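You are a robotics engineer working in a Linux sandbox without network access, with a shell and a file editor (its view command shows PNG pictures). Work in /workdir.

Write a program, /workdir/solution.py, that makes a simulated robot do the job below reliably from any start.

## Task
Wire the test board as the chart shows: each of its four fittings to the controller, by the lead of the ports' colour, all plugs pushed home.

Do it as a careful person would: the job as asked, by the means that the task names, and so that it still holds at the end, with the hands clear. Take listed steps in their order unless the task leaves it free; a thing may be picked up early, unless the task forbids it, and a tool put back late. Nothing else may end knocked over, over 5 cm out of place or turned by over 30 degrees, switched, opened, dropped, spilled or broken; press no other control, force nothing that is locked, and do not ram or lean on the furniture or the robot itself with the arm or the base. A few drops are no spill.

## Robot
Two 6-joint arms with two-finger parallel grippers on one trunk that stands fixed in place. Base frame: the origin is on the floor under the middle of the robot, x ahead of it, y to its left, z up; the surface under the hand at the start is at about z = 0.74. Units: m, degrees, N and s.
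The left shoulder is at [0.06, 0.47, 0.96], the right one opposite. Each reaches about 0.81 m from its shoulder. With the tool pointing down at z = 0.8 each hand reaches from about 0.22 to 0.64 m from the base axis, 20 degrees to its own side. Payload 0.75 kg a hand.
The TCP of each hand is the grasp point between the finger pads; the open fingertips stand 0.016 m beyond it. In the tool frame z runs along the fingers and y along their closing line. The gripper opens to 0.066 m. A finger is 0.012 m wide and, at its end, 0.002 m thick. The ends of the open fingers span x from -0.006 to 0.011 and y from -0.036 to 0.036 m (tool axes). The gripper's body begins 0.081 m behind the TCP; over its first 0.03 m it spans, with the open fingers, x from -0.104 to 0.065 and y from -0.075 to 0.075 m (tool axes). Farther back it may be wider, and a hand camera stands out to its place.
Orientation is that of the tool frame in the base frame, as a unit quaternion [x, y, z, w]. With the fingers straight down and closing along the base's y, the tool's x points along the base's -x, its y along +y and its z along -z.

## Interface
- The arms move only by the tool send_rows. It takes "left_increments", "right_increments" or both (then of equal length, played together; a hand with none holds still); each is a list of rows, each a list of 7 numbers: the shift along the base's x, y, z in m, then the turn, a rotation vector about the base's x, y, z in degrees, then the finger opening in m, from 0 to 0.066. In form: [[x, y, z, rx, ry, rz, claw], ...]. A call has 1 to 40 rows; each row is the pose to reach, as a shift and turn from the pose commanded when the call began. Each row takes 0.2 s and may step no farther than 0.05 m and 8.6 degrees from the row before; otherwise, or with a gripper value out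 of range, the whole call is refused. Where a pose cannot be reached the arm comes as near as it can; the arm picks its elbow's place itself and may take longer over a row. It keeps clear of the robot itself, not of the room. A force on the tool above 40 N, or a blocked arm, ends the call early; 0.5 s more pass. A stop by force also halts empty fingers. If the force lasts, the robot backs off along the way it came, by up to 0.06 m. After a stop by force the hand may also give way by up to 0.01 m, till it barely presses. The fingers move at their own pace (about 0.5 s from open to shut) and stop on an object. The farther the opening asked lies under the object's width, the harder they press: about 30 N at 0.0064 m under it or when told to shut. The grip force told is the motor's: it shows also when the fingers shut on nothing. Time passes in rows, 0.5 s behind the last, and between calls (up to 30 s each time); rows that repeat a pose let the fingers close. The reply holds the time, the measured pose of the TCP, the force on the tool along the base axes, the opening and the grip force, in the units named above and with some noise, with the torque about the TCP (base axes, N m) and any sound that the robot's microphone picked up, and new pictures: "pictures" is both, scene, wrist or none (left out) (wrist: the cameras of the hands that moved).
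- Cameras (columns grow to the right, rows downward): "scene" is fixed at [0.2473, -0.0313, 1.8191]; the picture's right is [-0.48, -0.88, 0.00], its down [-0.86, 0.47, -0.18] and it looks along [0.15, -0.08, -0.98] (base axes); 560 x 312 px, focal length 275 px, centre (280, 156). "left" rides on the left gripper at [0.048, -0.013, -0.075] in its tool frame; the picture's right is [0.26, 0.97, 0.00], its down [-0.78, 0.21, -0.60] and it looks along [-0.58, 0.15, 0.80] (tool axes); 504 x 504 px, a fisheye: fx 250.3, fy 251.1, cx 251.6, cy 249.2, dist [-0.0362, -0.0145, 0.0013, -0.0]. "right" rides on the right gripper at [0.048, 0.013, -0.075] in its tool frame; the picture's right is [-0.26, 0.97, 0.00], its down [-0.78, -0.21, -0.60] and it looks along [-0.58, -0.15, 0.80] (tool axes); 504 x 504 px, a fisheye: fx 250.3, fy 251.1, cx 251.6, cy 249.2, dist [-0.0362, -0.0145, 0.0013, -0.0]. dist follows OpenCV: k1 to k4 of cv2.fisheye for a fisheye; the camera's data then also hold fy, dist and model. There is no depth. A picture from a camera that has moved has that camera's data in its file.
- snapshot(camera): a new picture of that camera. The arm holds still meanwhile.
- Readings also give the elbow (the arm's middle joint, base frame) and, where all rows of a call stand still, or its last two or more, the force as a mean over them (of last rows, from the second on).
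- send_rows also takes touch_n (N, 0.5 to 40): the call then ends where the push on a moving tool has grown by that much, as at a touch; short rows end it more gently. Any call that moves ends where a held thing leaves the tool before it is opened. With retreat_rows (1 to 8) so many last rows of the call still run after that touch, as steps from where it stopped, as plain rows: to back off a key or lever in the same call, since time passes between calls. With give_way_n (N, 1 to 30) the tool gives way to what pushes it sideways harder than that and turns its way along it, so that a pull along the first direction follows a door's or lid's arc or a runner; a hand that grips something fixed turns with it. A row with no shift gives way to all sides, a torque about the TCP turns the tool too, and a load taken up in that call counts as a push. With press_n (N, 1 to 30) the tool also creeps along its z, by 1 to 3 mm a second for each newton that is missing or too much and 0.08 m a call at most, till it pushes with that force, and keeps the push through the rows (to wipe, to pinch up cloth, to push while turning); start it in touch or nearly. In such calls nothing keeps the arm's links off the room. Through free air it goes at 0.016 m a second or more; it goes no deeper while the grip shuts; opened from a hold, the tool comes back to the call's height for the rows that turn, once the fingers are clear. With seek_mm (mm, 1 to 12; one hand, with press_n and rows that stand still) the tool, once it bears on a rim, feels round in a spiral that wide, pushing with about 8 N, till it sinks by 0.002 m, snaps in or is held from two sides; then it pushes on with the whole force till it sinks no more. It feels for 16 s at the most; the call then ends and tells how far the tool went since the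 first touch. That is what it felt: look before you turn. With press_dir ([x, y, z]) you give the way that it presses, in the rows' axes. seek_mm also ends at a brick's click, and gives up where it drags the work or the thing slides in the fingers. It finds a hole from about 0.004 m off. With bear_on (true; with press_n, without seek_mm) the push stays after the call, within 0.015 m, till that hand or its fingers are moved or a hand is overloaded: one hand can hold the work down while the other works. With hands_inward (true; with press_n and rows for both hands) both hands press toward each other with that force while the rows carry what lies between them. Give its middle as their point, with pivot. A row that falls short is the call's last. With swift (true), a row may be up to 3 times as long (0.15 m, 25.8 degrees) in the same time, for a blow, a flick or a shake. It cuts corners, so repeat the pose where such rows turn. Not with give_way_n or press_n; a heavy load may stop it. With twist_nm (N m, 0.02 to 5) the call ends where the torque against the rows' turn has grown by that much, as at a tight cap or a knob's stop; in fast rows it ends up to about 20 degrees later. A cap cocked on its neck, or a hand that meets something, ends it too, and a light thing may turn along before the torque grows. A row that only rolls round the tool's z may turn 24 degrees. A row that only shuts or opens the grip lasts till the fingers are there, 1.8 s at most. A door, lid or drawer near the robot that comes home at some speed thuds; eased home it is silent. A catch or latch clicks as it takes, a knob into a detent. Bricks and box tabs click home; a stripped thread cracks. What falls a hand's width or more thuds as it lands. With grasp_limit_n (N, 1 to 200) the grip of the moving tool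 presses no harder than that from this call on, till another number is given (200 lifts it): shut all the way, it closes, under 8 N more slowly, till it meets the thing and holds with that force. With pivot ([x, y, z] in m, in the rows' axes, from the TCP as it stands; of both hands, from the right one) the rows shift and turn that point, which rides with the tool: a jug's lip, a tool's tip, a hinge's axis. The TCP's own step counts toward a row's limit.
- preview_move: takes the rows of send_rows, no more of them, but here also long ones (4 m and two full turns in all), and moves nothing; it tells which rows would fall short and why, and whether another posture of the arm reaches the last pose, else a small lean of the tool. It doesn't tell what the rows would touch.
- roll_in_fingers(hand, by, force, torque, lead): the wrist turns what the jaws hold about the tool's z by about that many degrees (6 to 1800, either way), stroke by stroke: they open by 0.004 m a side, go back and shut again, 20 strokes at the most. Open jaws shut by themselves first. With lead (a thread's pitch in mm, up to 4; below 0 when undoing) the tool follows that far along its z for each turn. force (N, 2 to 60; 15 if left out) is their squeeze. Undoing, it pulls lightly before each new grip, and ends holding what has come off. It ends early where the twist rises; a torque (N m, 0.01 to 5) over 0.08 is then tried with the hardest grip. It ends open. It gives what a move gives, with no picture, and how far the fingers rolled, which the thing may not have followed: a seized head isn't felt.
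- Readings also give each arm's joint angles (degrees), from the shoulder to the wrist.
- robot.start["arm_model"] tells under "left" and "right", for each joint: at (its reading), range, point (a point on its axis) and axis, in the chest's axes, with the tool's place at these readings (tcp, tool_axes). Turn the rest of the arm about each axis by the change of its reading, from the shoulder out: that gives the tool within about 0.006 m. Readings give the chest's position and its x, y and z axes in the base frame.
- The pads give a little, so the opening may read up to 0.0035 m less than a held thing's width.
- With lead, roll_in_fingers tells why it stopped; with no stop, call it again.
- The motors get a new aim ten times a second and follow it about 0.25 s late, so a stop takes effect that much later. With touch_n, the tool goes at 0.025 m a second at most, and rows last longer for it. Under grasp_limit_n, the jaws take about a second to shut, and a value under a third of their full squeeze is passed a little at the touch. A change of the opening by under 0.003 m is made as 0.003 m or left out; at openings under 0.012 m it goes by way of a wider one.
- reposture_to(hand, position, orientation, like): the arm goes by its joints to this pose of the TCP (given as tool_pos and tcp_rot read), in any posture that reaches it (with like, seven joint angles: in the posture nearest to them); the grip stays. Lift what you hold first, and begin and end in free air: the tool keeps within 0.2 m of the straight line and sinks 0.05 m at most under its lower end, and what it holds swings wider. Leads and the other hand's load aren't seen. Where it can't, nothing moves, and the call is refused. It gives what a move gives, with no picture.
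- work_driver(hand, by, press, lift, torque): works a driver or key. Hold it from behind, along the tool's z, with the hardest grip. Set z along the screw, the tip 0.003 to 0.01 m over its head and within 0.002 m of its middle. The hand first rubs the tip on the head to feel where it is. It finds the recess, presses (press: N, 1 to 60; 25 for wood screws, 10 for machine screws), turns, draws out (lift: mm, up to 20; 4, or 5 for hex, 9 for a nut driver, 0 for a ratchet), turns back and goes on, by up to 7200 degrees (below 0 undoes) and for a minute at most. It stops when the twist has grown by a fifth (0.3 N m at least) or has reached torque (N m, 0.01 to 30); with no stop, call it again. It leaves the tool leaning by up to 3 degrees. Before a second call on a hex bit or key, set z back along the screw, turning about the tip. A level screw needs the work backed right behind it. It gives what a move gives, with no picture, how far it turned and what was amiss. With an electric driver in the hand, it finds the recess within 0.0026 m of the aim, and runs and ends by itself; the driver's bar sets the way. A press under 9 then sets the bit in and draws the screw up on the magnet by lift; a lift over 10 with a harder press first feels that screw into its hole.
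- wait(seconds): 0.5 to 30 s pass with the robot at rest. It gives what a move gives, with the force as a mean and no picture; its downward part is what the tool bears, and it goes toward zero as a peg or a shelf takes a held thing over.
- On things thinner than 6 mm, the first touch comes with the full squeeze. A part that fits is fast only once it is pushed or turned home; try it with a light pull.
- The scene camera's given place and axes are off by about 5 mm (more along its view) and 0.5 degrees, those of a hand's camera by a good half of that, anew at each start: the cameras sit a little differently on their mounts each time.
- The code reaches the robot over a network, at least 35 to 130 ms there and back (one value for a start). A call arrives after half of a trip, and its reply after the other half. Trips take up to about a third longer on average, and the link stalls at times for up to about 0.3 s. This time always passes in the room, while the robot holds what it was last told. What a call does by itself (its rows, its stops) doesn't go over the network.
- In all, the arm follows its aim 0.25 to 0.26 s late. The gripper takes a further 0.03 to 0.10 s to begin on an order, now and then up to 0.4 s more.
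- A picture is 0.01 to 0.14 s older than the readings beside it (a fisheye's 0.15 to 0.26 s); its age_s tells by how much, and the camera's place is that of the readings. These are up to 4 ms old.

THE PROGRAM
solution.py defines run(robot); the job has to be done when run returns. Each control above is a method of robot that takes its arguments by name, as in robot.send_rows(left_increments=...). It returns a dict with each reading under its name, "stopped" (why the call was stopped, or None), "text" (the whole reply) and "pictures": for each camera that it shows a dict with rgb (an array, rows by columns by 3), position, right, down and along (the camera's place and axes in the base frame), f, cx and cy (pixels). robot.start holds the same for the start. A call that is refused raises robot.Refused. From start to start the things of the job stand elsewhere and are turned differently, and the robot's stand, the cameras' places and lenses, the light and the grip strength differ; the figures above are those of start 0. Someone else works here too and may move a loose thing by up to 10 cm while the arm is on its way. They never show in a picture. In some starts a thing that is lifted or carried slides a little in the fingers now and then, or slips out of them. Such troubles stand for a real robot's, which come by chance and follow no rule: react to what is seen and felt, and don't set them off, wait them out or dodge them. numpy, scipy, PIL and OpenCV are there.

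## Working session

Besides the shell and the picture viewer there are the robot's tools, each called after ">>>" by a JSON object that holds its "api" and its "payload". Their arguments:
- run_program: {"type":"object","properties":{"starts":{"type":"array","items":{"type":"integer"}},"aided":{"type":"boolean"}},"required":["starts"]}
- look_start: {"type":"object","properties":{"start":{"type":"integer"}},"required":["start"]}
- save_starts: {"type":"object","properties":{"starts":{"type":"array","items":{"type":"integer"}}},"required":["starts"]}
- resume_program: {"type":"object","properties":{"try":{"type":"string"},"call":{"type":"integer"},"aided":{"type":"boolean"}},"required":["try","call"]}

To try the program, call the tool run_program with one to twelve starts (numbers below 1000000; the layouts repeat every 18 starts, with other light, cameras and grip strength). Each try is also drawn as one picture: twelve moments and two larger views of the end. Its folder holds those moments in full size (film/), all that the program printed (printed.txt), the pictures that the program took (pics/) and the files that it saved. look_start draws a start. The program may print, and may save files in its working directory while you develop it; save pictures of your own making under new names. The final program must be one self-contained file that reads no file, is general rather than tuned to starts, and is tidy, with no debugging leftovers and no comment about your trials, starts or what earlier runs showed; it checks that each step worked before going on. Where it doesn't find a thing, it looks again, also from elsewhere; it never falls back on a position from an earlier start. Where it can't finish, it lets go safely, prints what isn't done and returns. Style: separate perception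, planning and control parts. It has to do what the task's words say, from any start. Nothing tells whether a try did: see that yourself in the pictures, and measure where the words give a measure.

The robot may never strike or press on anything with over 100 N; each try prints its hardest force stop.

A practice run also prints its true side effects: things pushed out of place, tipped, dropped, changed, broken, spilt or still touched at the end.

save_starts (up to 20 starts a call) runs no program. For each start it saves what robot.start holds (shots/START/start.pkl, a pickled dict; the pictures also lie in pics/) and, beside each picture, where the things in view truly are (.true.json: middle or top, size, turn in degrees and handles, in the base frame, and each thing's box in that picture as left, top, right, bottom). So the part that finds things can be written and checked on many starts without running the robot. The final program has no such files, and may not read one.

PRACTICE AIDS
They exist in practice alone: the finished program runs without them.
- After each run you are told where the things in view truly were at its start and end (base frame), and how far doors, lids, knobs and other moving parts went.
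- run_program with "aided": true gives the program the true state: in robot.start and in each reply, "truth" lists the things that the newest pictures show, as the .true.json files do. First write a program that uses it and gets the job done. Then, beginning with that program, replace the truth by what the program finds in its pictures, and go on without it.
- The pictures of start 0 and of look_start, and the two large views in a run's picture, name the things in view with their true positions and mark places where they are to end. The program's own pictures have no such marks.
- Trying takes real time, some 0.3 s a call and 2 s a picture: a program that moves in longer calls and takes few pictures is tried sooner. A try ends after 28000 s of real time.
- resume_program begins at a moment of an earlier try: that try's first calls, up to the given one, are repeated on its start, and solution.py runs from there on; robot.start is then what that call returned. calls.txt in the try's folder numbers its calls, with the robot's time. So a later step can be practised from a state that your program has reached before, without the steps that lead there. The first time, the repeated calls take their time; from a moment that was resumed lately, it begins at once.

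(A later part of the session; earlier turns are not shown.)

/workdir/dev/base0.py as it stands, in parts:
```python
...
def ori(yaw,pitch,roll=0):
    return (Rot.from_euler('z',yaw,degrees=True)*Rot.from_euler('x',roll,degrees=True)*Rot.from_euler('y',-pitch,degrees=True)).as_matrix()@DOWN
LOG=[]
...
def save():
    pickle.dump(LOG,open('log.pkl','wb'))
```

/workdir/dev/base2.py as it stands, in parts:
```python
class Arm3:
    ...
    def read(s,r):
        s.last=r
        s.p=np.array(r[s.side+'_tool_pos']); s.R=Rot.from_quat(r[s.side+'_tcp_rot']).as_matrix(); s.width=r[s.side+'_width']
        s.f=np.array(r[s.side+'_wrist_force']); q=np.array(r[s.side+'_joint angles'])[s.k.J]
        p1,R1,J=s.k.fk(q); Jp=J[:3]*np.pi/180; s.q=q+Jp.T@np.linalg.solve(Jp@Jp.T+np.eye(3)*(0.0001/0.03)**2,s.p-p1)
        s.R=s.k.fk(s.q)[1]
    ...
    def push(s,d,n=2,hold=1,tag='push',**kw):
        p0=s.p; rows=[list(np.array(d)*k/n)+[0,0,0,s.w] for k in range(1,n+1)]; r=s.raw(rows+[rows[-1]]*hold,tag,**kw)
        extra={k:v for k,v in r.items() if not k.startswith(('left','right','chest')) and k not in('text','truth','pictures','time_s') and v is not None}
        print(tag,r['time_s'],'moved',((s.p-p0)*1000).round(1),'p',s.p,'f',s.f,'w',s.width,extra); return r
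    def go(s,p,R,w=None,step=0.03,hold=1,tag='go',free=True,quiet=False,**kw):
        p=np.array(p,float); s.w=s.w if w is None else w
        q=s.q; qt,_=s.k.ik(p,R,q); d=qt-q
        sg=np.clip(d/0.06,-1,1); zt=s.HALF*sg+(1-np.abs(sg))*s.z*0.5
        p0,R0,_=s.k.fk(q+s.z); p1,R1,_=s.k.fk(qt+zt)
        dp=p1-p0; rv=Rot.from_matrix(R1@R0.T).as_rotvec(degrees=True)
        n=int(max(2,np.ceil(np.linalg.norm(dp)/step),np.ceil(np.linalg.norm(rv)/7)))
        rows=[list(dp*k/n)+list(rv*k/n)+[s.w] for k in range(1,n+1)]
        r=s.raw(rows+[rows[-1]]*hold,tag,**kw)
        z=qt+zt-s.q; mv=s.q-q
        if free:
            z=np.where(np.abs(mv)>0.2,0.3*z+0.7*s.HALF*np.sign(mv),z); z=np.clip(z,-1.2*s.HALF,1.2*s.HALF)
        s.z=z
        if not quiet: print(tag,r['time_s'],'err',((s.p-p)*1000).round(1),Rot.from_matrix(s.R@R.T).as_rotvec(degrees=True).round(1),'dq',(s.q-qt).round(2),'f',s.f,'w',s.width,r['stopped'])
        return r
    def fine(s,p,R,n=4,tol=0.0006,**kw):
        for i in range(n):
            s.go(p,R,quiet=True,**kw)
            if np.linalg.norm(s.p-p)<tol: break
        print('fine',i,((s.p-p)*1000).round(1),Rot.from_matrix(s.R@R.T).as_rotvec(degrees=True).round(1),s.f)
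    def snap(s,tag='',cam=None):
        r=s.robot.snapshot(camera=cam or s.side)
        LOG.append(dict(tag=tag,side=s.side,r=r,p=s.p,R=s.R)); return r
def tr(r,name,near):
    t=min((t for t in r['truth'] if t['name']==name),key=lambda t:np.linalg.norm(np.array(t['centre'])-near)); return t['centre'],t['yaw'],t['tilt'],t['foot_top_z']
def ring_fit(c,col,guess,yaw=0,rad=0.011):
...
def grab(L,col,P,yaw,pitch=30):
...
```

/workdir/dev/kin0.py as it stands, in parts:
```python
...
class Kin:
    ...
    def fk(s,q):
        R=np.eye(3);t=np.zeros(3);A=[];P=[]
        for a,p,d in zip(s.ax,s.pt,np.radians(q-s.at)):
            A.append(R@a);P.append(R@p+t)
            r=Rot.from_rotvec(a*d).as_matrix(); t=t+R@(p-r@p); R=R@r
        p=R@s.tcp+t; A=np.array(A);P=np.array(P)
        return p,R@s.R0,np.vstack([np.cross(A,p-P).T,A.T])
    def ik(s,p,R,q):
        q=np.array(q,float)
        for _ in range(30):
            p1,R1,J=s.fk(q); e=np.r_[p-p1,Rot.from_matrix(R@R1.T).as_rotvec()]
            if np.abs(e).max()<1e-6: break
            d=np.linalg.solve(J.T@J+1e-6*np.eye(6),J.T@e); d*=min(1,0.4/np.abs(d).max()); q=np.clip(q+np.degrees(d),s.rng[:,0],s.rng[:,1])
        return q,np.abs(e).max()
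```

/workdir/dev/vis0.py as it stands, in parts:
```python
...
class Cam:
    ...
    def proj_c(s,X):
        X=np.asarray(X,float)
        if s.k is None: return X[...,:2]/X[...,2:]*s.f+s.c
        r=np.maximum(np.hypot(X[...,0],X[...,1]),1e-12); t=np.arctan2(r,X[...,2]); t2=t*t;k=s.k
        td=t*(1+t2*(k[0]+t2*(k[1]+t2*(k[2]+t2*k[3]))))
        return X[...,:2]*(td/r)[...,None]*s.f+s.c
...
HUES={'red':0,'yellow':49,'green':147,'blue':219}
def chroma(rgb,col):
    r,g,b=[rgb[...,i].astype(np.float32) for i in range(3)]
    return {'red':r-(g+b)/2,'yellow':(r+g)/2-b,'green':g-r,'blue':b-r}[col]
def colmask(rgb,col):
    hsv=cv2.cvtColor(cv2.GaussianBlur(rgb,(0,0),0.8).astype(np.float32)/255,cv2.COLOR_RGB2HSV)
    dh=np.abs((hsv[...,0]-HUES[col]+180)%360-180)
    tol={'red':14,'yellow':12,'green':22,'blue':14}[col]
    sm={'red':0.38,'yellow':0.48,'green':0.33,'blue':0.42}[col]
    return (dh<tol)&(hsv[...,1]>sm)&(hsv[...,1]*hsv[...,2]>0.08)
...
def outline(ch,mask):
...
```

View /workdir/tmp/a.png

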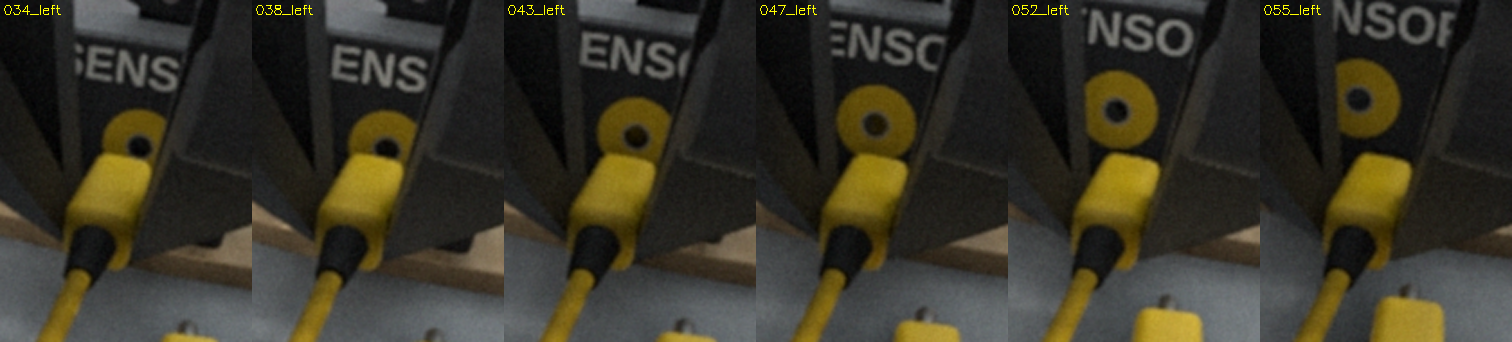

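```bash
cd /workdir; cat dev/base0.py dev/vis0.py dev/kin0.py dev/base1.py dev/base2.py > solution.py; cat >> solution.py <<'EOF'
def other(r): return [x for x in r['text'].split('\n') if not x.startswith(('left_','right_','chest','time','left joints'))]
def run(robot):
    import io,contextlib
    L=Arm3(robot,'left'); R=Arm3(robot,'right')
    LOG.append(dict(tag='start',r=robot.start))
    with contextlib.redirect_stdout(io.StringIO()):
        R.go([0.35,-0.25,0.95],ori(0,20))
        grab(L,'yellow',np.array([0.495,0.188,0.747]),-9)
    O=ori(-2,30); H=np.array([0.545,0.15,0.777]); ax=np.array([np.cos(np.radians(-2)),np.sin(np.radians(-2)),0])
    for d in (0.065,0.052):
        L.fine(H-ax*d-O[:,2]*0.012,O); r=L.snap('pre'); print(tr(r,'yellow plug',L.p),L.p)
        H=ring_fit(Cam(r['pictures']['left']),'yellow',H)
    t=np.array(tr(r,'yellow plug',L.p)[0])-L.p
    T=np.array([0.520,H[1],H[2]+0.0115])-[t[0],0,0]
    print('T',T)
    got=[]
    for dy,dz in [(0,1),(0,2),(0,3),(0,4),(0,0),(0,-1),(1,1.5),(2,1.5),(3,1.5),(-1,1.5),(-2,1.5),(-3,1.5)]:
        T1=T+[0,dy/1000,dz/1000]
        with contextlib.redirect_stdout(io.StringIO()):
            L.fine(T1-ax*0.005,O); L.go(T1-ax*0.001,O); p0=L.p; r=L.snap('touch'); t0=tr(r,'yellow plug',L.p)
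            L.go(T1+ax*0.002,O,free=False,tag='in'); p1=L.p
            L.go(T1+ax*0.005,O,free=False,tag='in'); r=L.snap('inn')
        print((dy,dz),((p0-T)*1000).round(1),t0[0],'>',((p1-T)*1000).round(1),((L.p-T)*1000).round(1),tr(r,'yellow plug',L.p)[:3],L.f)
        if (L.p-T)[0]>0.003: got.append(L.p-T)
        L.go(T1-ax*0.006,O,quiet=True)
    g=np.mean(got,0); T1=T+[0,g[1],g[2]]; print('hole',g)
    L.fine(T1-ax*0.005,O)
    for k in range(16):
        L.go(T1+ax*(0.003*k),O,free=False,tag='seat'); print(other(L.last),L.last['left_moment'])
        if k%3==2: r=L.snap('seat'); print(tr(r,'yellow plug',L.p),L.p)
        if abs(L.f[0])>30: break
    r=L.snap('seat'); print(tr(r,'yellow plug',L.p),L.p)
    for k in range(12):
        L.go(T1+ax*(0.012-0.004*k),O,free=False,tag='pull'); print(other(L.last),L.last['left_moment'])
        if abs(L.f[0])>30 or L.p[0]<T[0]-0.004: break
    r=L.snap('seat'); print(tr(r,'yellow plug',L.p),L.p)
    save()
EOF
```

```text
(no output)
```

>>> {"api": "run_program", "payload": {"starts": [0], "aided": true}}

```text
start 0: the program ran to its end; ended at 159 s after 167 calls; force stops 0; side effects: tb yellow lead a is still touched; picture: runs/008_start0/film.png
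truly, at the start (base frame, m): red lead middle [0.363, 0.045, 0.743]; red plug middle [0.473, 0.09, 0.747], turned -82.0 degrees; red plug middle [0.481, 0.03, 0.747], turned -82.0 degrees; yellow lead middle [0.379, 0.177, 0.743]; yellow plug middle [0.497, 0.188, 0.747], turned -99.0 degrees; yellow plug middle [0.488, 0.128, 0.747], turned -99.0 degrees; blue lead middle [0.349, -0.213, 0.743]; blue plug middle [0.451, -0.273, 0.747], turned -106.0 degrees; blue plug middle [0.468, -0.216, 0.747], turned -106.0 degrees; green lead middle [0.324, -0.087, 0.743]; green plug middle [0.417, -0.161, 0.747], turned -114.0 degrees; green plug middle [0.441, -0.107, 0.747], turned -114.0 degrees
truly, at the end (base frame, m): red lead middle [0.363, 0.045, 0.743]; red plug middle [0.473, 0.09, 0.747], turned -82.0 degrees; red plug middle [0.481, 0.03, 0.747], turned -82.0 degrees; yellow lead middle [0.393, 0.151, 0.744]; yellow plug middle [0.506, 0.151, 0.78], turned -90.0 degrees; yellow plug middle [0.491, 0.125, 0.747], turned -80.0 degrees; blue lead middle [0.349, -0.213, 0.743]; blue plug middle [0.451, -0.273, 0.747], turned -106.0 degrees; blue plug middle [0.468, -0.216, 0.747], turned -106.0 degrees; green lead middle [0.324, -0.087, 0.743]; green plug middle [0.417, -0.161, 0.747], turned -114.0 degrees; green plug middle [0.441, -0.107, 0.747], turned -114.0 degrees; brown box lid flap middle [0.425, 0.533, 0.741], turned to 0.0 degrees (shut 90.0, open 0.0); notebook middle [0.84, 0.4, 0.746], turned -98.0 degrees; wiring chart middle [0.825, -0.158, 0.873], turned -80.0 degrees
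truly, parts that move: brown box lid flap turns from 90 (shut) to 0 (open) degrees: 0 at the start, 0 to 0 on the way, 0 at the end; brown box left lid wing turns from 90 (shut) to 0 (open) degrees: 0 at the start, 0 to 0 on the way, 0 at the end; brown box lid turns from 90 (shut) to 0 (open) degrees: 0 at the start, 0 to 0 on the way, 0 at the end
 1.4 0.2] dq [ 0.92 -0.17  0.82  0.83  1.1   0.18] f [-21.3  14.    7.6] w 0.013 None
[] [-0.03, -0.14, 0.18]
([0.521, 0.148, 0.775], -89.0, 98, [0.765, 0.785]) [0.5151 0.1472 0.7862]
seat 143.2 err [-13.5  -1.3  -6.5] [0.8 1.7 0.2] dq [ 1.   -0.12  1.09  1.05  1.1   0.12] f [-21.9  14.6   7.5] w 0.0129 None
[] [-0.07, -0.12, 0.15]
seat 144.3 err [-15.3  -1.4  -8.5] [1.  1.9 0.2] dq [ 1.15 -0.    1.24  0.96  1.18  0.26] f [-23.6  15.3   6.7] w 0.0129 None
[] [-0.14, -0.15, 0.08]
seat 145.5 err [-15.1   0.1 -11.1] [1.3 2.  0.1] dq [1.04 0.25 1.32 0.66 1.07 0.29] f [-23.8  14.3   5.4] w 0.013 None
[] [-0.09, -0.12, 0.14]
([0.524, 0.15, 0.769], -89.0, 114, [0.752, 0.786]) [0.5202 0.1485 0.7795]
seat 146.7 err [-16.6   0.3 -13. ] [1.4 2.1 0.2] dq [1.14 0.31 1.58 0.47 1.02 0.72] f [-24.5  15.    5.1] w 0.013 None
[] [-0.12, -0.1, 0.17]
seat 147.9 err [-17.4   0.6 -15.1] [1.5 2.4 0.3] dq [1.14 0.53 1.54 0.67 1.1  0.64] f [-24.4  15.3   4.5] w 0.013 None
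[] [-0.18, -0.12, 0.13]
seat 149.1 err [-20.2   0.7 -14.6] [1.5 3.2 0.7] dq [1.24 0.33 1.53 1.68 1.86 0.17] f [-27.1  16.7  -4. ] w 0.013 None
[] [-0.17, -0.07, -0.01]
([0.525, 0.15, 0.765], -89.0, 125, [0.745, 0.785]) [0.5241 0.1487 0.776 ]
seat 150.3 err [-20.8   0.4 -17.1] [1.8 3.  0.6] dq [1.38 0.58 1.63 1.   1.7  0.78] f [-26.5  15.6   5.2] w 0.013 None
[] [-0.08, 0.14, 0.32]
seat 151.5 err [-23.6   0.5 -16.9] [1.8 3.6 0.7] dq [1.46 0.35 1.86 1.71 2.06 0.4 ] f [-32.2  19.1  -1.6] w 0.013 None
[] [-0.29, -0.07, 0.07]
([0.527, 0.15, 0.763], -89.0, 132, [0.741, 0.785]) [0.5267 0.1483 0.7737]
pull 152.7 err [ 0.1  0.1 -0.2] [ 0.2 -0.2  0.2] dq [ 0.11  0.05  0.02 -0.66  0.11  0.74] f [ 6.2 -5.6 -4.4] w 0.0129 None
[] [0.06, 0.02, 0.02]
pull 153.9 err [-0.6 -0.4 -0.2] [ 0.2 -0.   0.1] dq [ 0.16  0.09 -0.11 -0.22  0.29  0.28] f [ 7.7 -6.8 -3.5] w 0.0129 None
[] [0.07, 0.08, 0.04]
pull 155.1 err [-0.3 -0.6 -0.2] [ 0.3 -0.   0. ] dq [ 0.16  0.16 -0.27 -0.18  0.43  0.12] f [ 7.8 -6.4 -4.3] w 0.0129 None
[] [0.09, 0.06, 0.05]
pull 156.2 err [-0.3 -0.6 -0.1] [ 0.3 -0.1  0. ] dq [ 0.16  0.1  -0.17 -0.26  0.34  0.25] f [ 7.7 -6.4 -3.9] w 0.0129 None
[] [0.12, 0.08, 0.0]
pull 157.4 err [0.6 0.7 0.4] [ 0.3 -0.1  0.1] dq [-0.    0.02 -0.12 -0.22  0.3   0.08] f [ 7.5 -5.7 -4.6] w 0.0129 None
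[] [0.08, 0.07, 0.03]
pull 158.6 err [0.9 0.6 0.8] [ 0.2 -0.1  0.1] dq [-0.02  0.01 -0.17 -0.19  0.31  0.1 ] f [ 6.4 -5.3 -4.6] w 0.0129 None
[] [0.09, 0.07, 0.04]
([0.506, 0.151, 0.78], -90.0, 135, [0.758, 0.803]) [0.5042 0.1501 0.7914]
```

```bash
cd /workdir; d=$(ls -d runs/*|tail -1); cut -c1-250 $d/printed.txt | head -52
```

```text
fine 2 [-0.4  0.2 -0.3] [ 0.2  0.  -0.3] [ 5.1 -7.  -4.4]
([0.482, 0.154, 0.776], -91.0, 91, [0.768, 0.783]) [0.4736 0.1527 0.7871]
ring [544.1244 148.9694 776.1547] 0.6 0.03573838781212341
fine 3 [-0.9  1.9 -1.3] [ 0.2 -0.2 -0. ] [ 0.2 -0.4  1.5]
([0.494, 0.154, 0.774], -91.0, 91, [0.766, 0.781]) [0.4853 0.1529 0.7852]
ring [544.1108 149.4982 775.7735] 0.6 0.03311187351223252
T [0.5113 0.1495 0.7873]
(0, 1) [-1.7 -0.4  1.9] [0.517, 0.15, 0.777] > [ 1.5 -0.5  1.6] [ 1.9 -0.8  1.5] ([0.52, 0.149, 0.777], -90.0, 90) [-13.9   8.2   7.6]
(0, 2) [-0.9  0.5  3.6] [0.519, 0.151, 0.779] > [ 0.8 -0.3  3. ] [ 2.3 -0.5  2.7] ([0.521, 0.15, 0.778], -90.0, 91) [-14.7   9.9   8.2]
(0, 3) [-1.9 -1.4  4.6] [0.517, 0.149, 0.78] > [ 1.6 -0.4  3.4] [ 3.5 -0.3  3.3] ([0.522, 0.15, 0.779], -90.0, 90) [-9.6  5.9  5.3]
(0, 4) [-2.  -0.1  4.4] [0.517, 0.15, 0.78] > [ 0.8 -0.4  3.2] [ 1.8 -0.4  3.1] ([0.52, 0.15, 0.779], -90.0, 90) [-10.7   7.9   4.3]
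(0, 0) [-1.8  0.1 -0.7] [0.517, 0.15, 0.775] > [ 0.9 -1.4 -0.3] [ 1.  -2.2 -1.1] ([0.52, 0.148, 0.774], -90.0, 90) [-10.8   6.5   3.3]
(0, -1) [-2.1 -2.3  0.5] [0.517, 0.148, 0.776] > [ 1.1 -1.6 -0.7] [ 1.1 -2.7 -2.8] ([0.52, 0.148, 0.773], -91.0, 90) [-10.8   5.9   3.6]
(1, 1.5) [-0.4  0.6  3. ] [0.519, 0.151, 0.779] > [1.3 0.  2.7] [ 2.9 -0.2  2.9] ([0.522, 0.15, 0.779], -90.0, 91) [-10.8   8.4   6.2]
(2, 1.5) [-2.  -0.3  0.7] [0.517, 0.15, 0.776] > [0.5 1.7 0.7] [1.1 1.2 0.4] ([0.52, 0.151, 0.776], -91.0, 90) [-10.9   5.7   4.3]
(3, 1.5) [-1.3  0.   3.5] [0.518, 0.15, 0.779] > [ 1.2 -0.2  3.1] [2.4 0.  3. ] ([0.521, 0.15, 0.778], -91.0, 91) [-10.4   6.8   5.8]
(-1, 1.5) [-1.7 -1.3  1.9] [0.517, 0.149, 0.777] > [ 1.  -2.4  1.4] [ 0.9 -2.7 -0.7] ([0.52, 0.147, 0.775], -91.0, 90) [-10.3   5.9   2.4]
(-2, 1.5) [-1.2 -4.   1.5] [0.518, 0.146, 0.777] > [ 1.2 -2.9  2.1] [ 1.3 -3.   1.9] ([0.52, 0.147, 0.777], -91.0, 90) [-12.5   7.3   5. ]
(-3, 1.5) [-0.7 -4.1  2.6] [0.518, 0.146, 0.778] > [ 1.2 -4.5  1.2] [ 1.2 -4.8  0.3] ([0.52, 0.145, 0.776], -91.0, 90) [-11.1   6.6   2.7]
hole [ 0.0035 -0.0003  0.0033]
fine 0 [ 0.3  0.  -0.5] [-0.1 -0.1 -0.2] [ 6.  -6.1 -5.4]
seat 136.0 err [ 0.4 -1.4  1.9] [-0.1 -0.3  0.3] dq [ 0.18 -0.07 -0.19 -0.36  0.19  0.65] f [-6.5  4.9  1.8] w 0.0129 None
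[] [-0.05, -0.06, -0.01]
seat 137.2 err [-1.6 -2.  -0.2] [0.1 0.  0.4] dq [ 0.37  0.14 -0.24 -0.16  0.48  0.7 ] f [-9.3  6.1  2.4] w 0.0129 None
[] [-0.06, -0.07, 0.06]
seat 138.3 err [-4.1 -1.5 -0.9] [0.4 0.4 0.1] dq [0.5  0.02 0.03 0.15 0.73 0.25] f [-12.1   7.5   7. ] w 0.0129 None
[] [0.13, -0.1, 0.17]
([0.521, 0.148, 0.778], -90.0, 90, [0.771, 0.785]) [0.5132 0.1475 0.7897]
seat 139.6 err [-6.8 -1.6 -0.9] [0.3 0.8 0.3] dq [ 0.61 -0.23  0.35  0.75  0.84  0.1 ] f [-18.6  11.4   8.8] w 0.0129 None
[] [-0.03, -0.13, 0.13]
seat 140.7 err [-9.2 -1.9 -1.9] [0.6 1.  0.1] dq [ 0.81 -0.3   0.62  0.75  1.01  0.04] f [-21.   11.8   8.8] w 0.0129 None
[] [-0.06, -0.11, 0.14]
seat 141.9 err [-11.2  -1.5  -4.4] [0.7 1.4 0.2] dq [ 0.92 -0.17  0.82  0.83  1.1   0.18] f [-21.3  14.    7.6] w 0.013 None
[] [-0.03, -0.14, 0.18]
([0.521, 0.148, 0.775], -89.0, 98, [0.765, 0.785]) [0.5151 0.1472 0.7862]
seat 143.2 err [-13.5  -1.3  -6.5] [0.8 1.7 0.2] dq [ 1.   -0.12  1.09  1.05  1.1   0.12] f [-21.9  14.6   7.5] w 0.0129 None
[] [-0.07, -0.12, 0.15]
seat 144.3 err [-15.3  -1.4  -8.5] [1.  1.9 0.2] dq [ 1.15 -0.    1.24  0.96  1.18  0.26] f [-23.6  15.3   6.7] w 0.0129 None
[] [-0.14, -0.15, 0.08]
seat 145.5 err [-15.1   0.1 -11.1] [1.3 2.  0.1] dq [1.04 0.25 1.32 0.66 1.07 0.29] f [-23.8  14.3   5.4] w 0.013 None
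[] [-0.09, -0.12, 0.14]
([0.524, 0.15, 0.769], -89.0, 114, [0.752, 0.786]) [0.5202 0.1485 0.7795]
seat 146.7 err [-16.6   0.3 -13. ] [1.4 2.1 0.2] dq [1.14 0.31 1.58 0.47 1.02 0.72] f [-24.5  15.    5.1] w 0.013 None
[] [-0.12, -0.1, 0.17]
seat 147.9 err [-17.4   0.6 -15.1] [1.5 2.4 0.3] dq [1.14 0.53 1.54 0.67 1.1  0.64] f [-24.4  15.3   4.5] w 0.013 None
[] [-0.18, -0.12, 0.13]
seat 149.1 err [-20.2   0.7 -14.6] [1.5 3.2 0.7] dq [1.24 0.33 1.53 1.68 1.86 0.17] f [-27.1  16.7  -4. ] w 0.013 None
[] [-0.17, -0.07, -0.01]
([0.525, 0.15, 0.765], -89.0, 125, [0.745, 0.785]) [0.5241 0.1487 0.776 ]
seat 150.3 err [-20.8   0.4 -17.1] [1.8 3.  0.6] dq [1.38 0.58 1.63 1.   1.7  0.78] f [-26.5  15.6   5.2] w 0.013 None
[] [-0.08, 0.14, 0.32]
seat 151.5 err [-23.6   0.5 -16.9] [1.8 3.6 0.7] dq [1.46 0.35 1.86 1.71 2.06 0.4 ] f [-32.2  19.1  -1.6] w 0.013 None
```

```bash
cd /workdir; cat > dev/t6.py <<'EOF'
import sys,re; sys.path.insert(0,'dev')
from kin0 import *
import pickle
np.set_printoptions(precision=2, suppress=True, linewidth=200)
T=[];D=[]
for run in ('007','008'):
    LOG=pickle.load(open(f'runs/{run}_start0/log.pkl','rb')); k=Kin(LOG[0]['r'],'left')
    tag='in' if run=='007' else 'seat'
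    ls=[l for l in LOG if l['tag']==tag and 'left_tool_pos' in l['r']]
    dq=[np.array([float(x) for x in re.search(r'dq \[(.*?)\]',x).group(1).split()]) for x in open(f'runs/{run}_start0/printed.txt') if x.startswith(tag+' ')]
    for l,d in zip(ls,dq):
        r=l['r']; J=k.fk(np.array(r['left_joint angles'])[k.J])[2]
        w=np.r_[r['left_wrist_force'],r['left_moment']]; w0=np.r_[-6.3,4.5,2.5,-0.04,-0.05,0]
        T.append(J.T@(w-w0)); D.append(d); print(T[-1],d)
T=np.array(T);D=np.radians(D)
print((T*T).sum(0)/(T*D).sum(0))
print(np.degrees(1)*0, J)
EOF
python3 dev/t6.py
```

```text
[ 0.29 -0.08 -0.16  0.01 -0.   -0.  ] [ 0.01 -0.19  0.13  0.1  -0.18 -0.38]
[-0.16 -0.14 -0.02 -0.05  0.08 -0.03] [ 0.1  -0.24  0.34  0.04 -0.39 -0.23]
[ 0.55 -0.18  0.28  0.06  0.06 -0.08] [ 0.16 -0.09  0.39 -0.04 -0.21  0.12]
[0.56 0.42 1.34 0.32 0.5  0.05] [ 0.34 -0.04  0.46 -0.11 -0.02  0.56]
[ 0.62  0.17  1.15  0.26  0.47 -0.  ] [ 0.51 -0.02  0.64 -0.18 -0.05  0.7 ]
[0.84 0.16 2.06 0.44 0.93 0.02] [0.72 0.   0.7  0.03 0.24 0.64]
[ 1.16  0.96  2.18  0.46  0.96 -0.01] [0.91 0.12 0.67 0.56 0.22 0.08]
[1.15 1.22 3.13 0.68 1.27 0.08] [ 1.05 -0.01  0.98  0.49  0.11  0.12]
[1.68 0.85 3.27 0.77 1.35 0.07] [ 1.21 -0.03  1.13  0.61  0.15  0.06]
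[ 2.14 -0.18  3.54  0.88  1.74  0.09] [ 1.42  0.09  1.12  0.73  0.42 -0.  ]
[1.77 1.3  4.38 0.95 1.91 0.07] [ 1.64  0.19  1.1   0.95  0.49 -0.17]
[2.73 1.07 4.85 1.2  2.1  0.09] [ 1.78  0.06  1.38  0.98  0.44 -0.03]
[2.56 0.62 4.64 1.1  2.13 0.06] [2.02 0.14 1.52 0.92 0.41 0.2 ]
[3.33 1.32 5.62 1.4  2.42 0.1 ] [2.21 0.29 1.44 1.13 0.52 0.13]
[-0.11  0.44  0.35  0.03  0.1  -0.  ] [ 0.18 -0.07 -0.19 -0.36  0.19  0.65]
[0.18 0.59 1.19 0.25 0.49 0.06] [ 0.37  0.14 -0.24 -0.16  0.48  0.7 ]
[ 0.34 -1.34  0.93  0.15  0.95  0.06] [0.5  0.02 0.03 0.15 0.73 0.25]
[ 0.71 -1.2   2.9   0.53  1.87  0.11] [ 0.61 -0.23  0.35  0.75  0.84  0.1 ]
[ 1.28 -0.84  3.64  0.77  2.11  0.13] [ 0.81 -0.3   0.62  0.75  1.01  0.04]
[0.35 0.16 4.63 0.75 2.64 0.15] [ 0.92 -0.17  0.82  0.83  1.1   0.18]
[0.28 0.38 4.96 0.79 2.78 0.15] [ 1.   -0.12  1.09  1.05  1.1   0.12]
[0.56 1.1  5.76 0.94 2.98 0.12] [ 1.15 -0.    1.24  0.96  1.18  0.26]
[0.97 1.83 6.03 1.08 2.96 0.15] [1.04 0.25 1.32 0.66 1.07 0.29]
[0.83 2.2  6.47 1.17 3.16 0.19] [1.14 0.31 1.58 0.47 1.02 0.72]
[0.68 2.57 6.66 1.17 3.18 0.18] [1.14 0.53 1.54 0.67 1.1  0.64]
[ 1.04  7.92 10.35  1.69  4.02  0.05] [1.24 0.33 1.53 1.68 1.86 0.17]
[1.   2.8  7.3  1.5  3.72 0.3 ] [1.38 0.58 1.63 1.   1.7  0.78]
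[ 1.46  7.57 11.43  2.03  4.78  0.17] [1.46 0.35 1.86 1.71 2.06 0.4 ]
[ 71.83 836.26 272.33  70.93 152.72  25.99]
0.0 [[-0.32 -0.14 -0.27 -0.1  -0.09  0.  ]
 [-0.47  0.12  0.23 -0.06  0.18  0.  ]
 [-0.   -0.56 -0.31 -0.05 -0.04  0.  ]
 [ 0.    0.65  0.65 -0.61  0.79 -0.44]
 [ 0.    0.76  0.76  0.53  0.47 -0.01]
 [-1.    0.    0.    0.59  0.4   0.9 ]]
```

```bash
cd /workdir; cat > dev/t7.py <<'EOF'
import sys,re; sys.path.insert(0,'dev')
from kin0 import *
import pickle
np.set_printoptions(precision=2, suppress=True, linewidth=200)
A=[];B=[]
for run in ('007','008'):
    LOG=pickle.load(open(f'runs/{run}_start0/log.pkl','rb')); k=Kin(LOG[0]['r'],'left')
    tag='in' if run=='007' else 'seat'
    ls=[l for l in LOG if l['tag']==tag and 'left_tool_pos' in l['r']]
    dq=[np.array([float(x) for x in re.search(r'dq \[(.*?)\]',x).group(1).split()]) for x in open(f'runs/{run}_start0/printed.txt') if x.startswith(tag+' ')]
    for l,d in zip(ls,dq):
        r=l['r']; J=k.fk(np.array(r['left_joint angles'])[k.J])[2]
        w=np.r_[r['left_wrist_force'],r['left_moment']]
        A.append(np.linalg.inv(J).T*np.radians(d)); B.append(w)
A=np.array(A);B=np.array(B); print(np.linalg.inv(J).T)
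for sl in (slice(0,3),slice(3,6)):
    a=A[:,sl]-A[:,sl].mean(0); b=B[:,sl]-B[:,sl].mean(0)
    kk=np.linalg.lstsq(a.reshape(-1,6),b.ravel(),rcond=None)[0]; print(kk,(a@kk-b).std(0),b.std(0))
# free-air data
LOG=pickle.load(open('runs/004_start0/log.pkl','rb'))
for s in ('left','right'):
    k=Kin(LOG[0]['r'],s);A=[];B=[]
    for l in LOG[2:]:
        if l['side']!=s or l['tag'] in('','wait'): continue
        r=l['r']; q=np.array(r[s+'_joint angles'])[k.J]; J=k.fk(q)[2]; qc,_=k.ik(l['cp'],l['cR'],q)
        A.append(np.linalg.inv(J).T*np.radians(q-qc)); B.append(np.r_[r[s+'_wrist_force'],r[s+'_moment']])
    A=np.array(A);B=np.array(B)
    for sl in (slice(0,3),slice(3,6)):
        a=A[:,sl]-A[:,sl].mean(0); b=B[:,sl]-B[:,sl].mean(0)
        kk=np.linalg.lstsq(a.reshape(-1,6),b.ravel(),rcond=None)[0]; print(s,kk,(a@kk-b).std(0),b.std(0))
EOF
python3 dev/t7.py
```

```text
[[-1.31  2.15 -4.4   1.85  1.44 -3.31]
 [-1.52 -1.85  3.79 -0.74 -2.29 -0.2 ]
 [-0.   -2.05  0.09  1.24  1.71 -1.57]
 [ 0.27  0.34 -0.68 -0.57  1.19  0.15]
 [-0.23  0.2  -0.78  1.88  0.88 -1.88]
 [ 0.13  0.17 -0.35 -0.25  0.61  1.16]]
[113.78  42.15 104.65  -4.96 -81.67  10.09] [2.23 1.36 3.13] [7.2  4.22 2.82]
[-2.63  9.54  1.35  0.37 -1.71  0.33] [0.08 0.06 0.09] [0.09 0.07 0.08]
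left [ 35.93 108.15  85.49 -19.58 -25.64  12.18] [1.3  1.46 0.73] [4.24 4.8  2.16]
left [ 3.48 -1.51  5.55 -0.15  4.22  1.35] [0.06 0.04 0.05] [0.07 0.06 0.06]
right [ 34.41  94.43  73.13  -0.3  -31.12 -10.54] [1.59 2.05 0.92] [4.07 5.16 2.25]
right [ 4.42 -1.95  4.02 -1.5   1.05  2.11] [0.06 0.05 0.05] [0.07 0.05 0.06]
```

```bash
cd /workdir; python3 - <<'EOF'
s=open('dev/base2.py').read()
s=s.replace("free=True,quiet=False,**kw):","free=True,quiet=False,force=None,**kw):")
s=s.replace("        p0,R0,_=s.k.fk(q+s.z)","""        if force is not None:
            J=s.k.fk(qt)[2]; dq=np.degrees(np.linalg.solve(J,np.r_[force/np.linalg.norm(force)*0.002,0,0,0]))
            zt=s.HALF*np.clip(dq/0.06,-1,1)+np.degrees(J[:3].T@force/np.array([80,80,80,50,80,50.]))
        p0,R0,_=s.k.fk(q+s.z)""")
open('dev/base2.py','w').write(s)
EOF
cat dev/base0.py dev/vis0.py dev/kin0.py dev/base1.py dev/base2.py > solution.py; cat >> solution.py <<'EOF'
def other(r): return [x for x in r['text'].split('\n') if not x.startswith(('left_','right_','chest','time','left joints'))]
def run(robot):
    import io,contextlib
    L=Arm3(robot,'left'); R=Arm3(robot,'right')
    LOG.append(dict(tag='start',r=robot.start))
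    with contextlib.redirect_stdout(io.StringIO()):
        R.go([0.35,-0.25,0.95],ori(0,20))
        grab(L,'yellow',np.array([0.495,0.188,0.747]),-9)
    O=ori(-1,30); H=np.array([0.545,0.15,0.777]); ax=np.array([np.cos(np.radians(-1)),np.sin(np.radians(-1)),0])
    for d in (0.065,0.052):
        L.fine(H-ax*d-O[:,2]*0.012,O); r=L.snap('pre'); print(tr(r,'yellow plug',L.p),L.p)
        H=ring_fit(Cam(r['pictures']['left']),'yellow',H)
    t=np.array(tr(r,'yellow plug',L.p)[0])-L.p
    T=np.array([0.520,0.15,0.779])-t
    print('T',T)
    L.fine(T-ax*0.005,O,n=6); L.go(T-ax*0.001,O); r=L.snap('touch'); print(tr(r,'yellow plug',L.p),L.p)
    for k in range(14):
        dep=(L.p-T)@ax
        L.go(T+ax*(dep+0.001),O,free=False,tag='seat',force=ax*(2+2*k)); print(round((L.p-T)@ax*1000,1),other(L.last),L.last['left_moment'])
        if k%3==2: r=L.snap('seat'); print(tr(r,'yellow plug',L.p),L.p)
        if abs(L.f[0])>30: break
    r=L.snap('seat'); print(tr(r,'yellow plug',L.p),L.p)
    for k in range(12):
        dep=(L.p-T)@ax
        L.go(T+ax*(dep-0.001),O,free=False,tag='pull',force=-ax*(1+2*k)); print(round((L.p-T)@ax*1000,1),other(L.last),L.last['left_moment'])
        if abs(L.f[0])>30 or L.p[0]<T[0]-0.002: break
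    r=L.snap('seat'); print(tr(r,'yellow plug',L.p),L.p)
    if L.p[0]<T[0]:
        L.fine(T-ax*0.004+[0,0.002,0.002],O)
        L.push([0,0,0],1,3,tag='seek',press_n=15,press_dir=list(ax),seek_mm=5); print(other(L.last),L.p-T)
        r=L.snap('seat'); print(tr(r,'yellow plug',L.p),L.p)
    save()
EOF
```

```text
(no output)
```

>>> {"api": "run_program", "payload": {"starts": [0], "aided": true}}

```text
start 0: the program ran to its end; ended at 55 s after 50 calls; force stops 0; side effects: tb yellow lead a is still touched; picture: runs/009_start0/film.png
truly, at the start (base frame, m): red lead middle [0.363, 0.045, 0.743]; red plug middle [0.473, 0.09, 0.747], turned -82.0 degrees; red plug middle [0.481, 0.03, 0.747], turned -82.0 degrees; yellow lead middle [0.379, 0.177, 0.743]; yellow plug middle [0.497, 0.188, 0.747], turned -99.0 degrees; yellow plug middle [0.488, 0.128, 0.747], turned -99.0 degrees; blue lead middle [0.349, -0.213, 0.743]; blue plug middle [0.451, -0.273, 0.747], turned -106.0 degrees; blue plug middle [0.468, -0.216, 0.747], turned -106.0 degrees; green lead middle [0.324, -0.087, 0.743]; green plug middle [0.417, -0.161, 0.747], turned -114.0 degrees; green plug middle [0.441, -0.107, 0.747], turned -114.0 degrees
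truly, at the end (base frame, m): red lead middle [0.363, 0.045, 0.743]; red plug middle [0.473, 0.09, 0.747], turned -82.0 degrees; red plug middle [0.481, 0.03, 0.747], turned -82.0 degrees; yellow lead middle [0.399, 0.149, 0.752]; yellow plug middle [0.529, 0.15, 0.779], turned -90.0 degrees; yellow plug middle [0.49, 0.125, 0.747], turned -81.0 degrees; blue lead middle [0.349, -0.213, 0.743]; blue plug middle [0.451, -0.273, 0.747], turned -106.0 degrees; blue plug middle [0.468, -0.216, 0.747], turned -106.0 degrees; green lead middle [0.324, -0.087, 0.743]; green plug middle [0.417, -0.161, 0.747], turned -114.0 degrees; green plug middle [0.441, -0.107, 0.747], turned -114.0 degrees; brown box lid flap middle [0.425, 0.533, 0.741], turned to 0.0 degrees (shut 90.0, open 0.0); notebook middle [0.84, 0.4, 0.746], turned -98.0 degrees; wiring chart middle [0.825, -0.158, 0.873], turned -80.0 degrees
truly, parts that move: brown box lid flap turns from 90 (shut) to 0 (open) degrees: 0 at the start, 0 to 0 on the way, 0 at the end; brown box left lid wing turns from 90 (shut) to 0 (open) degrees: 0 at the start, 0 to 0 on the way, 0 at the end; brown box lid turns from 90 (shut) to 0 (open) degrees: 0 at the start, 0 to 0 on the way, 0 at the end
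 0.24, 0.05]
([0.523, 0.15, 0.779], -89.0, 89, [0.772, 0.787]) [0.5124 0.1489 0.7913]
seat 32.8 err [ 0.3 -0.1  0.4] [-0.2  0.1  0.3] dq [-0.06  0.03 -0.19  0.35  0.12  0.02] f [-17.9   7.8  -0.1] w 0.0129 None
5.0 [] [-0.12, 0.21, 0.04]
seat 34.0 err [ 0.1 -0.2  0.5] [-0.1  0.2  0.3] dq [-0.01  0.02 -0.24  0.47  0.31 -0.2 ] f [-23.5  10.4  -0.7] w 0.0129 None
6.1 [] [-0.09, 0.2, 0.04]
seat 35.2 err [ 2.7 -0.2  1.4] [-0.4 -0.1  0.7] dq [-0.19  0.15 -0.6   0.33  0.24  0.24] f [-18.1   7.4  -3.3] w 0.0129 None
9.8 ['heard: snap'] [0.07, 0.51, 0.21]
([0.529, 0.149, 0.78], -89.0, 87, [0.772, 0.788]) [0.5185 0.1487 0.7925]
seat 36.4 err [-0.3 -0.1  1.3] [-0.   0.5  0.6] dq [ 0.01  0.01 -0.51  0.96  0.84 -0.38] f [-31.8  13.9  -0.6] w 0.0129 None
10.5 [] [-0.12, 0.1, -0.08]
([0.529, 0.149, 0.78], -89.0, 87, [0.772, 0.789]) [0.5192 0.1487 0.7924]
pull 37.7 err [0.5 0.1 0.7] [-0.2 -0.4 -0.2] dq [-0.05 -0.24  0.44 -0.59 -0.62  0.45] f [ 9.4 -6.2 -3.8] w 0.0129 None
10.0 [] [0.08, -0.12, 0.02]
pull 38.8 err [0.6 0.2 0.7] [-0.3 -0.5 -0.5] dq [-0.1  -0.3   0.63 -0.73 -0.98  0.34] f [11.8 -5.5 -3.5] w 0.0129 None
9.6 [] [-0.12, -0.24, -0.17]
pull 40.0 err [0.  0.3 1.2] [-0.4 -0.5 -0.6] dq [-0.11 -0.45  0.83 -0.67 -1.14  0.25] f [13.8 -6.8 -1.5] w 0.0129 None
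8.6 [] [0.08, -0.18, -0.01]
pull 41.2 err [-1.4  0.4  1. ] [ 0.  -0.6 -0.8] dq [ 0.09 -0.51  1.05 -1.24 -0.95  0.54] f [12.8 -4.7  0.3] w 0.0129 None
6.2 [] [0.1, -0.32, -0.06]
pull 42.4 err [-21.5  -7.4  -7.8] [ 0.7  1.5 -1.7] dq [ 2.   -0.53  2.35  0.46 -0.24  0.13] f [ 2.4 -1.6  0.8] w 0.0129 None
-16.2 ['heard: pop'] [0.05, -0.04, -0.07]
([0.502, 0.142, 0.771], -91.0, 87, [0.763, 0.779]) [0.4924 0.1415 0.7833]
fine 3 [-0.9 -0.6  0.2] [ 0.1  0.1 -0.1] [-0.9  0.5  0.2]
seek 55.4 moved [16.5 -1.7 -2.2] p [0.5203 0.1488 0.7911] f [-0.8  0.2  2.5] w 0.0129 {'stopped': 'stopped in row 4 (left hand): it sank and bears again, or is held from two sides; the commanded pose is now the measured one', 'the left tool went since the first touch': [0.0075, -0.0001, -0.001], 'heard': 'snap', 'stopped in row 4 (left hand)': 'it sank and bears again, or is held from two sides; the commanded pose is now the measured one'}
['the left tool went since the first touch: [0.0075, -0.0001, -0.001]', 'heard: snap', 'stopped in row 4 (left hand): it sank and bears again, or is held from two sides; the commanded pose is now the measured one'] [ 0.0116 -0.0002  0.    ]
([0.529, 0.15, 0.779], -90.0, 90, [0.772, 0.786]) [0.5203 0.1488 0.7911]
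```

```bash
cd /workdir; d=$(ls -d runs/*|tail -1); cut -c1-250 $d/printed.txt | head -40
```

```text
fine 3 [ 1.  -2.2  1. ] [-0.5 -0.2 -0.1] [-1.   0.  -4.5]
([0.486, 0.15, 0.777], -90.0, 90, [0.77, 0.784]) [0.475  0.149  0.7884]
ring [544.6188 149.1186 775.9906] 0.6777777777777778 0.030622186171652833
fine 1 [ 0.1 -0.1 -0.3] [0.2 0.  0.2] [-4.8  6.   2.5]
([0.498, 0.151, 0.774], -89.0, 89, [0.767, 0.782]) [0.4867 0.15   0.7861]
ring [546.3753 149.4516 775.4482] 0.5777777777777777 0.037870110372986605
T [0.5087 0.149  0.7911]
fine 3 [0.3 0.  0. ] [-0.3  0.1  0.5] [-1.8  1.2 -2.8]
go 28.0 err [ 0.4  1.1 -1.5] [0.2 0.  0.1] dq [-0.05  0.22 -0.09 -0.22  0.13  0.2 ] f [-6.7  5.2  1.5] w 0.0129 None
([0.519, 0.151, 0.778], -90.0, 89, [0.77, 0.785]) [0.5081 0.1501 0.7896]
seat 29.2 err [1.5 0.  0. ] [ 0.  -0.  -0.1] dq [-0.14  0.13 -0.28  0.19  0.01 -0.4 ] f [-5.6  2.5  1.4] w 0.0129 None
1.9 [] [0.1, 0.03, 0.11]
seat 30.4 err [ 0.3 -0.   0.2] [ 0.1  0.1 -0.1] dq [-0.02  0.05 -0.17  0.17  0.18 -0.36] f [-13.1   8.3   0.4] w 0.0129 None
3.2 [] [-0.06, 0.05, 0.0]
seat 31.6 err [-0.5 -0.   0.2] [-0.   0.2  0.1] dq [ 0.   -0.05 -0.06  0.41  0.2  -0.28] f [-15.5   7.6   0.7] w 0.0129 None
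3.7 [] [0.15, 0.24, 0.05]
([0.523, 0.15, 0.779], -89.0, 89, [0.772, 0.787]) [0.5124 0.1489 0.7913]
seat 32.8 err [ 0.3 -0.1  0.4] [-0.2  0.1  0.3] dq [-0.06  0.03 -0.19  0.35  0.12  0.02] f [-17.9   7.8  -0.1] w 0.0129 None
5.0 [] [-0.12, 0.21, 0.04]
seat 34.0 err [ 0.1 -0.2  0.5] [-0.1  0.2  0.3] dq [-0.01  0.02 -0.24  0.47  0.31 -0.2 ] f [-23.5  10.4  -0.7] w 0.0129 None
6.1 [] [-0.09, 0.2, 0.04]
seat 35.2 err [ 2.7 -0.2  1.4] [-0.4 -0.1  0.7] dq [-0.19  0.15 -0.6   0.33  0.24  0.24] f [-18.1   7.4  -3.3] w 0.0129 None
9.8 ['heard: snap'] [0.07, 0.51, 0.21]
([0.529, 0.149, 0.78], -89.0, 87, [0.772, 0.788]) [0.5185 0.1487 0.7925]
seat 36.4 err [-0.3 -0.1  1.3] [-0.   0.5  0.6] dq [ 0.01  0.01 -0.51  0.96  0.84 -0.38] f [-31.8  13.9  -0.6] w 0.0129 None
10.5 [] [-0.12, 0.1, -0.08]
([0.529, 0.149, 0.78], -89.0, 87, [0.772, 0.789]) [0.5192 0.1487 0.7924]
pull 37.7 err [0.5 0.1 0.7] [-0.2 -0.4 -0.2] dq [-0.05 -0.24  0.44 -0.59 -0.62  0.45] f [ 9.4 -6.2 -3.8] w 0.0129 None
10.0 [] [0.08, -0.12, 0.02]
pull 38.8 err [0.6 0.2 0.7] [-0.3 -0.5 -0.5] dq [-0.1  -0.3   0.63 -0.73 -0.98  0.34] f [11.8 -5.5 -3.5] w 0.0129 None
9.6 [] [-0.12, -0.24, -0.17]
pull 40.0 err [0.  0.3 1.2] [-0.4 -0.5 -0.6] dq [-0.11 -0.45  0.83 -0.67 -1.14  0.25] f [13.8 -6.8 -1.5] w 0.0129 None
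8.6 [] [0.08, -0.18, -0.01]
pull 41.2 err [-1.4  0.4  1. ] [ 0.  -0.6 -0.8] dq [ 0.09 -0.51  1.05 -1.24 -0.95  0.54] f [12.8 -4.7  0.3] w 0.0129 None
6.2 [] [0.1, -0.32, -0.06]
pull 42.4 err [-21.5  -7.4  -7.8] [ 0.7  1.5 -1.7] dq [ 2.   -0.53  2.35  0.46 -0.24  0.13] f [ 2.4 -1.6  0.8] w 0.0129 None
-16.2 ['heard: pop'] [0.05, -0.04, -0.07]
([0.502, 0.142, 0.771], -91.0, 87, [0.763, 0.779]) [0.4924 0.1415 0.7833]
fine 3 [-0.9 -0.6  0.2] [ 0.1  0.1 -0.1] [-0.9  0.5  0.2]
seek 55.4 moved [16.5 -1.7 -2.2] p [0.5203 0.1488 0.7911] f [-0.8  0.2  2.5] w 0.0129 {'stopped': 'stopped in row 4 (left hand): it sank and bears again, or is held from two sides; the commanded pose is now the measured one', 'the left tool went sinc
```

```bash
cd /workdir; cat > dev/t8.py <<'EOF'
import sys; sys.path.insert(0,'dev')
from vis0 import *
np.set_printoptions(precision=1)
for i in range(18):
    st=pickle.load(open(f'shots/{i}/start.pkl','rb'))
    for side in('left','right'):
        c=Cam(st['pictures'][side]); T=json.load(open(f'shots/{i}/pics/000_{side}.true.json'))['things']
        U=[];X=[]
        for col in HUES:
            m=ndi.binary_opening(colmask(c.rgb,col),np.ones((4,4)));lab,n=ndi.label(m); ch=cv2.GaussianBlur(chroma(c.rgb,col),(0,0),0.5)
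            for t in T:
                if t['name']!=col+' plug' or 'box' not in t: continue
                l,tp,r,b=t['box']; P=np.array(t['centre']); a=np.radians(t['yaw']+90); P=P+0.001*np.array([np.cos(a),np.sin(a),0])
                ks=np.unique(lab[tp:b,l:r]); ks=ks[ks>0]
                if len(ks)!=1: continue
                bb=lab==ks[0]; exp=(250/np.linalg.norm(P-c.pos))**2*0.03*0.014
                if not 0.85<bb.sum()/exp<1.9: continue
                p,nr,hi,lo=outline(ch,bb); out=ndi.map_coordinates(c.rgb.mean(2),(p+3*nr).T[::-1],order=1)
                if (out>70).mean()<0.7: continue
                U.append(np.array(ndi.center_of_mass(bb))[::-1]);X.append(P)
        if len(U)<4: continue
        U=np.array(U);X=np.array(X)
        def res(x):
            R=Rot.from_rotvec(x[3:],degrees=True).as_matrix()@c.R
            return np.r_[(c.proj_c((X-c.pos-x[:3]/1000)@R)-U).ravel(),x[:3]/8]
        s=least_squares(res,np.zeros(6),loss='soft_l1'); print(i,side,len(U),s.x[:3],s.x[3:],round(np.std(s.fun),2))
EOF
python3 dev/t8.py
```

```text
0 left 8 [ 0.  -2.  -1.6] [ 1.3 -1.1  1.4] 0.21
0 right 4 [ 0.2  0.2 -0.2] [ 3.1  3.  -3.9] 0.12
1 left 6 [-1.7  9.3  4.1] [-1.8 -0.3 -5.2] 0.38
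1 right 6 [ 0.6 -1.4 -0.4] [ 1.4 -0.2 -1.1] 0.13
2 right 6 [ 2.   1.  -1.7] [-4.  -0.9 -1.4] 0.26
3 left 8 [-1.  -0.7  2.9] [-3.4 -2.1 -2. ] 0.19
3 right 6 [-0.  -1.1  1.1] [ 0.1 -0.9  2.4] 0.21
4 left 6 [-0.3  0.9  2.7] [-2.2 -0.9 -1.4] 0.2
4 right 5 [ 0.4  4.5 -1.3] [ 2.9 -2.1 -1.1] 0.32
5 left 6 [ 0.9  3.  -1.2] [ 0.1  0.7 -2.2] 0.22
5 right 6 [-0.2  0.6  0.8] [ 0.6 -0.4  0.6] 0.12
6 left 6 [ 0.7  1.5 -1.6] [-0.4 -0.6 -0.7] 0.11
6 right 6 [-0.4  1.1  1.7] [ 0.6 -1.4  2.8] 0.12
7 left 8 [ 0.8  3.6 -3.4] [-0.  -0.9 -0.8] 0.25
7 right 6 [ 0.5  8.8 -3.3] [ 1.  -2.  -4.7] 0.35
8 left 5 [ 1.3  2.  -1.2] [ 2.3 -2.5 -0.4] 0.24
9 left 4 [ 1.9 -1.3 -4.2] [ 2.8 -1.6  2.3] 0.2
10 left 6 [-0.1  3.8  1.6] [-2.4  0.9  1.2] 0.26
10 right 4 [ 0.5 -0.1 -0.9] [ 0.3 -2.9  3.8] 0.07
11 left 8 [ 0.6  2.3 -3. ] [ 1.2 -1.1 -0.9] 0.26
11 right 6 [-2.2  0.5  4.9] [-1.1 -0.8  1.1] 0.29
12 left 6 [ 0.2  2.7 -2.4] [-0.3  1.   2.1] 0.2
12 right 6 [ 0.6  6.5 -6.5] [-1.1 -4.   1.3] 0.4
13 left 6 [-0.8  3.   1.3] [-2.9  1.3  0.9] 0.15
13 right 6 [ 0.1 -1.1 -0.7] [ 0.8  0.9 -0.1] 0.2
14 right 7 [ 0.5  1.4 -0.4] [ 1.4 -0.1 -3.2] 0.14
15 left 6 [-0.4  7.3  1.9] [ 0.7  2.9 -0.5] 0.32
16 left 6 [ 0.3  2.2 -0.2] [ 0.2  1.1 -0.7] 0.17
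17 left 6 [-0.4  4.8  3.1] [-2.9  1.9 -0.4] 0.23
17 right 5 [-0.5 -1.5  4.5] [-0.7  0.   3.1] 0.22
```

```bash
cd /workdir; cat dev/base0.py dev/vis0.py dev/kin0.py dev/base1.py dev/base2.py > solution.py; cat >> solution.py <<'EOF'
def run(robot):
    import io,contextlib
    A={s:Arm3(robot,s) for s in('left','right')}
    LOG.append(dict(tag='start',r=robot.start))
    rng=np.random.default_rng(1)
    T=[t for t in robot.start['truth'] if 'plug' in t['name']]
    x0=np.mean([t['centre'][0] for t in T])
    for side,sg in(('left',1),('right',-1)):
        a=A[side]; o=A['right' if sg>0 else 'left']
        o.go([0.30,-sg*0.3,1.0],ori(0,10),quiet=True)
        n=0
        while n<20:
            z=[0.97,0.92,0.87,0.83,0.80][n//4]
            p=np.array([min(x0,0.44)+rng.uniform(-0.06,0.0),sg*rng.uniform(0.0,0.33),z]); O=ori(rng.uniform(-35,35),rng.uniform(15,40),rng.uniform(-10,10))
            q,e=a.k.ik(p,O,a.q)
            if e>1e-4 or q[1]>58 or q[2]<45 or q[4]<15: continue
            a.go(p,O,hold=2,quiet=True); a.snap('view'); n+=1
        a.go([0.30,sg*0.3,1.0],ori(0,10),quiet=True)
    save()
EOF
```

```text
(no output)
```

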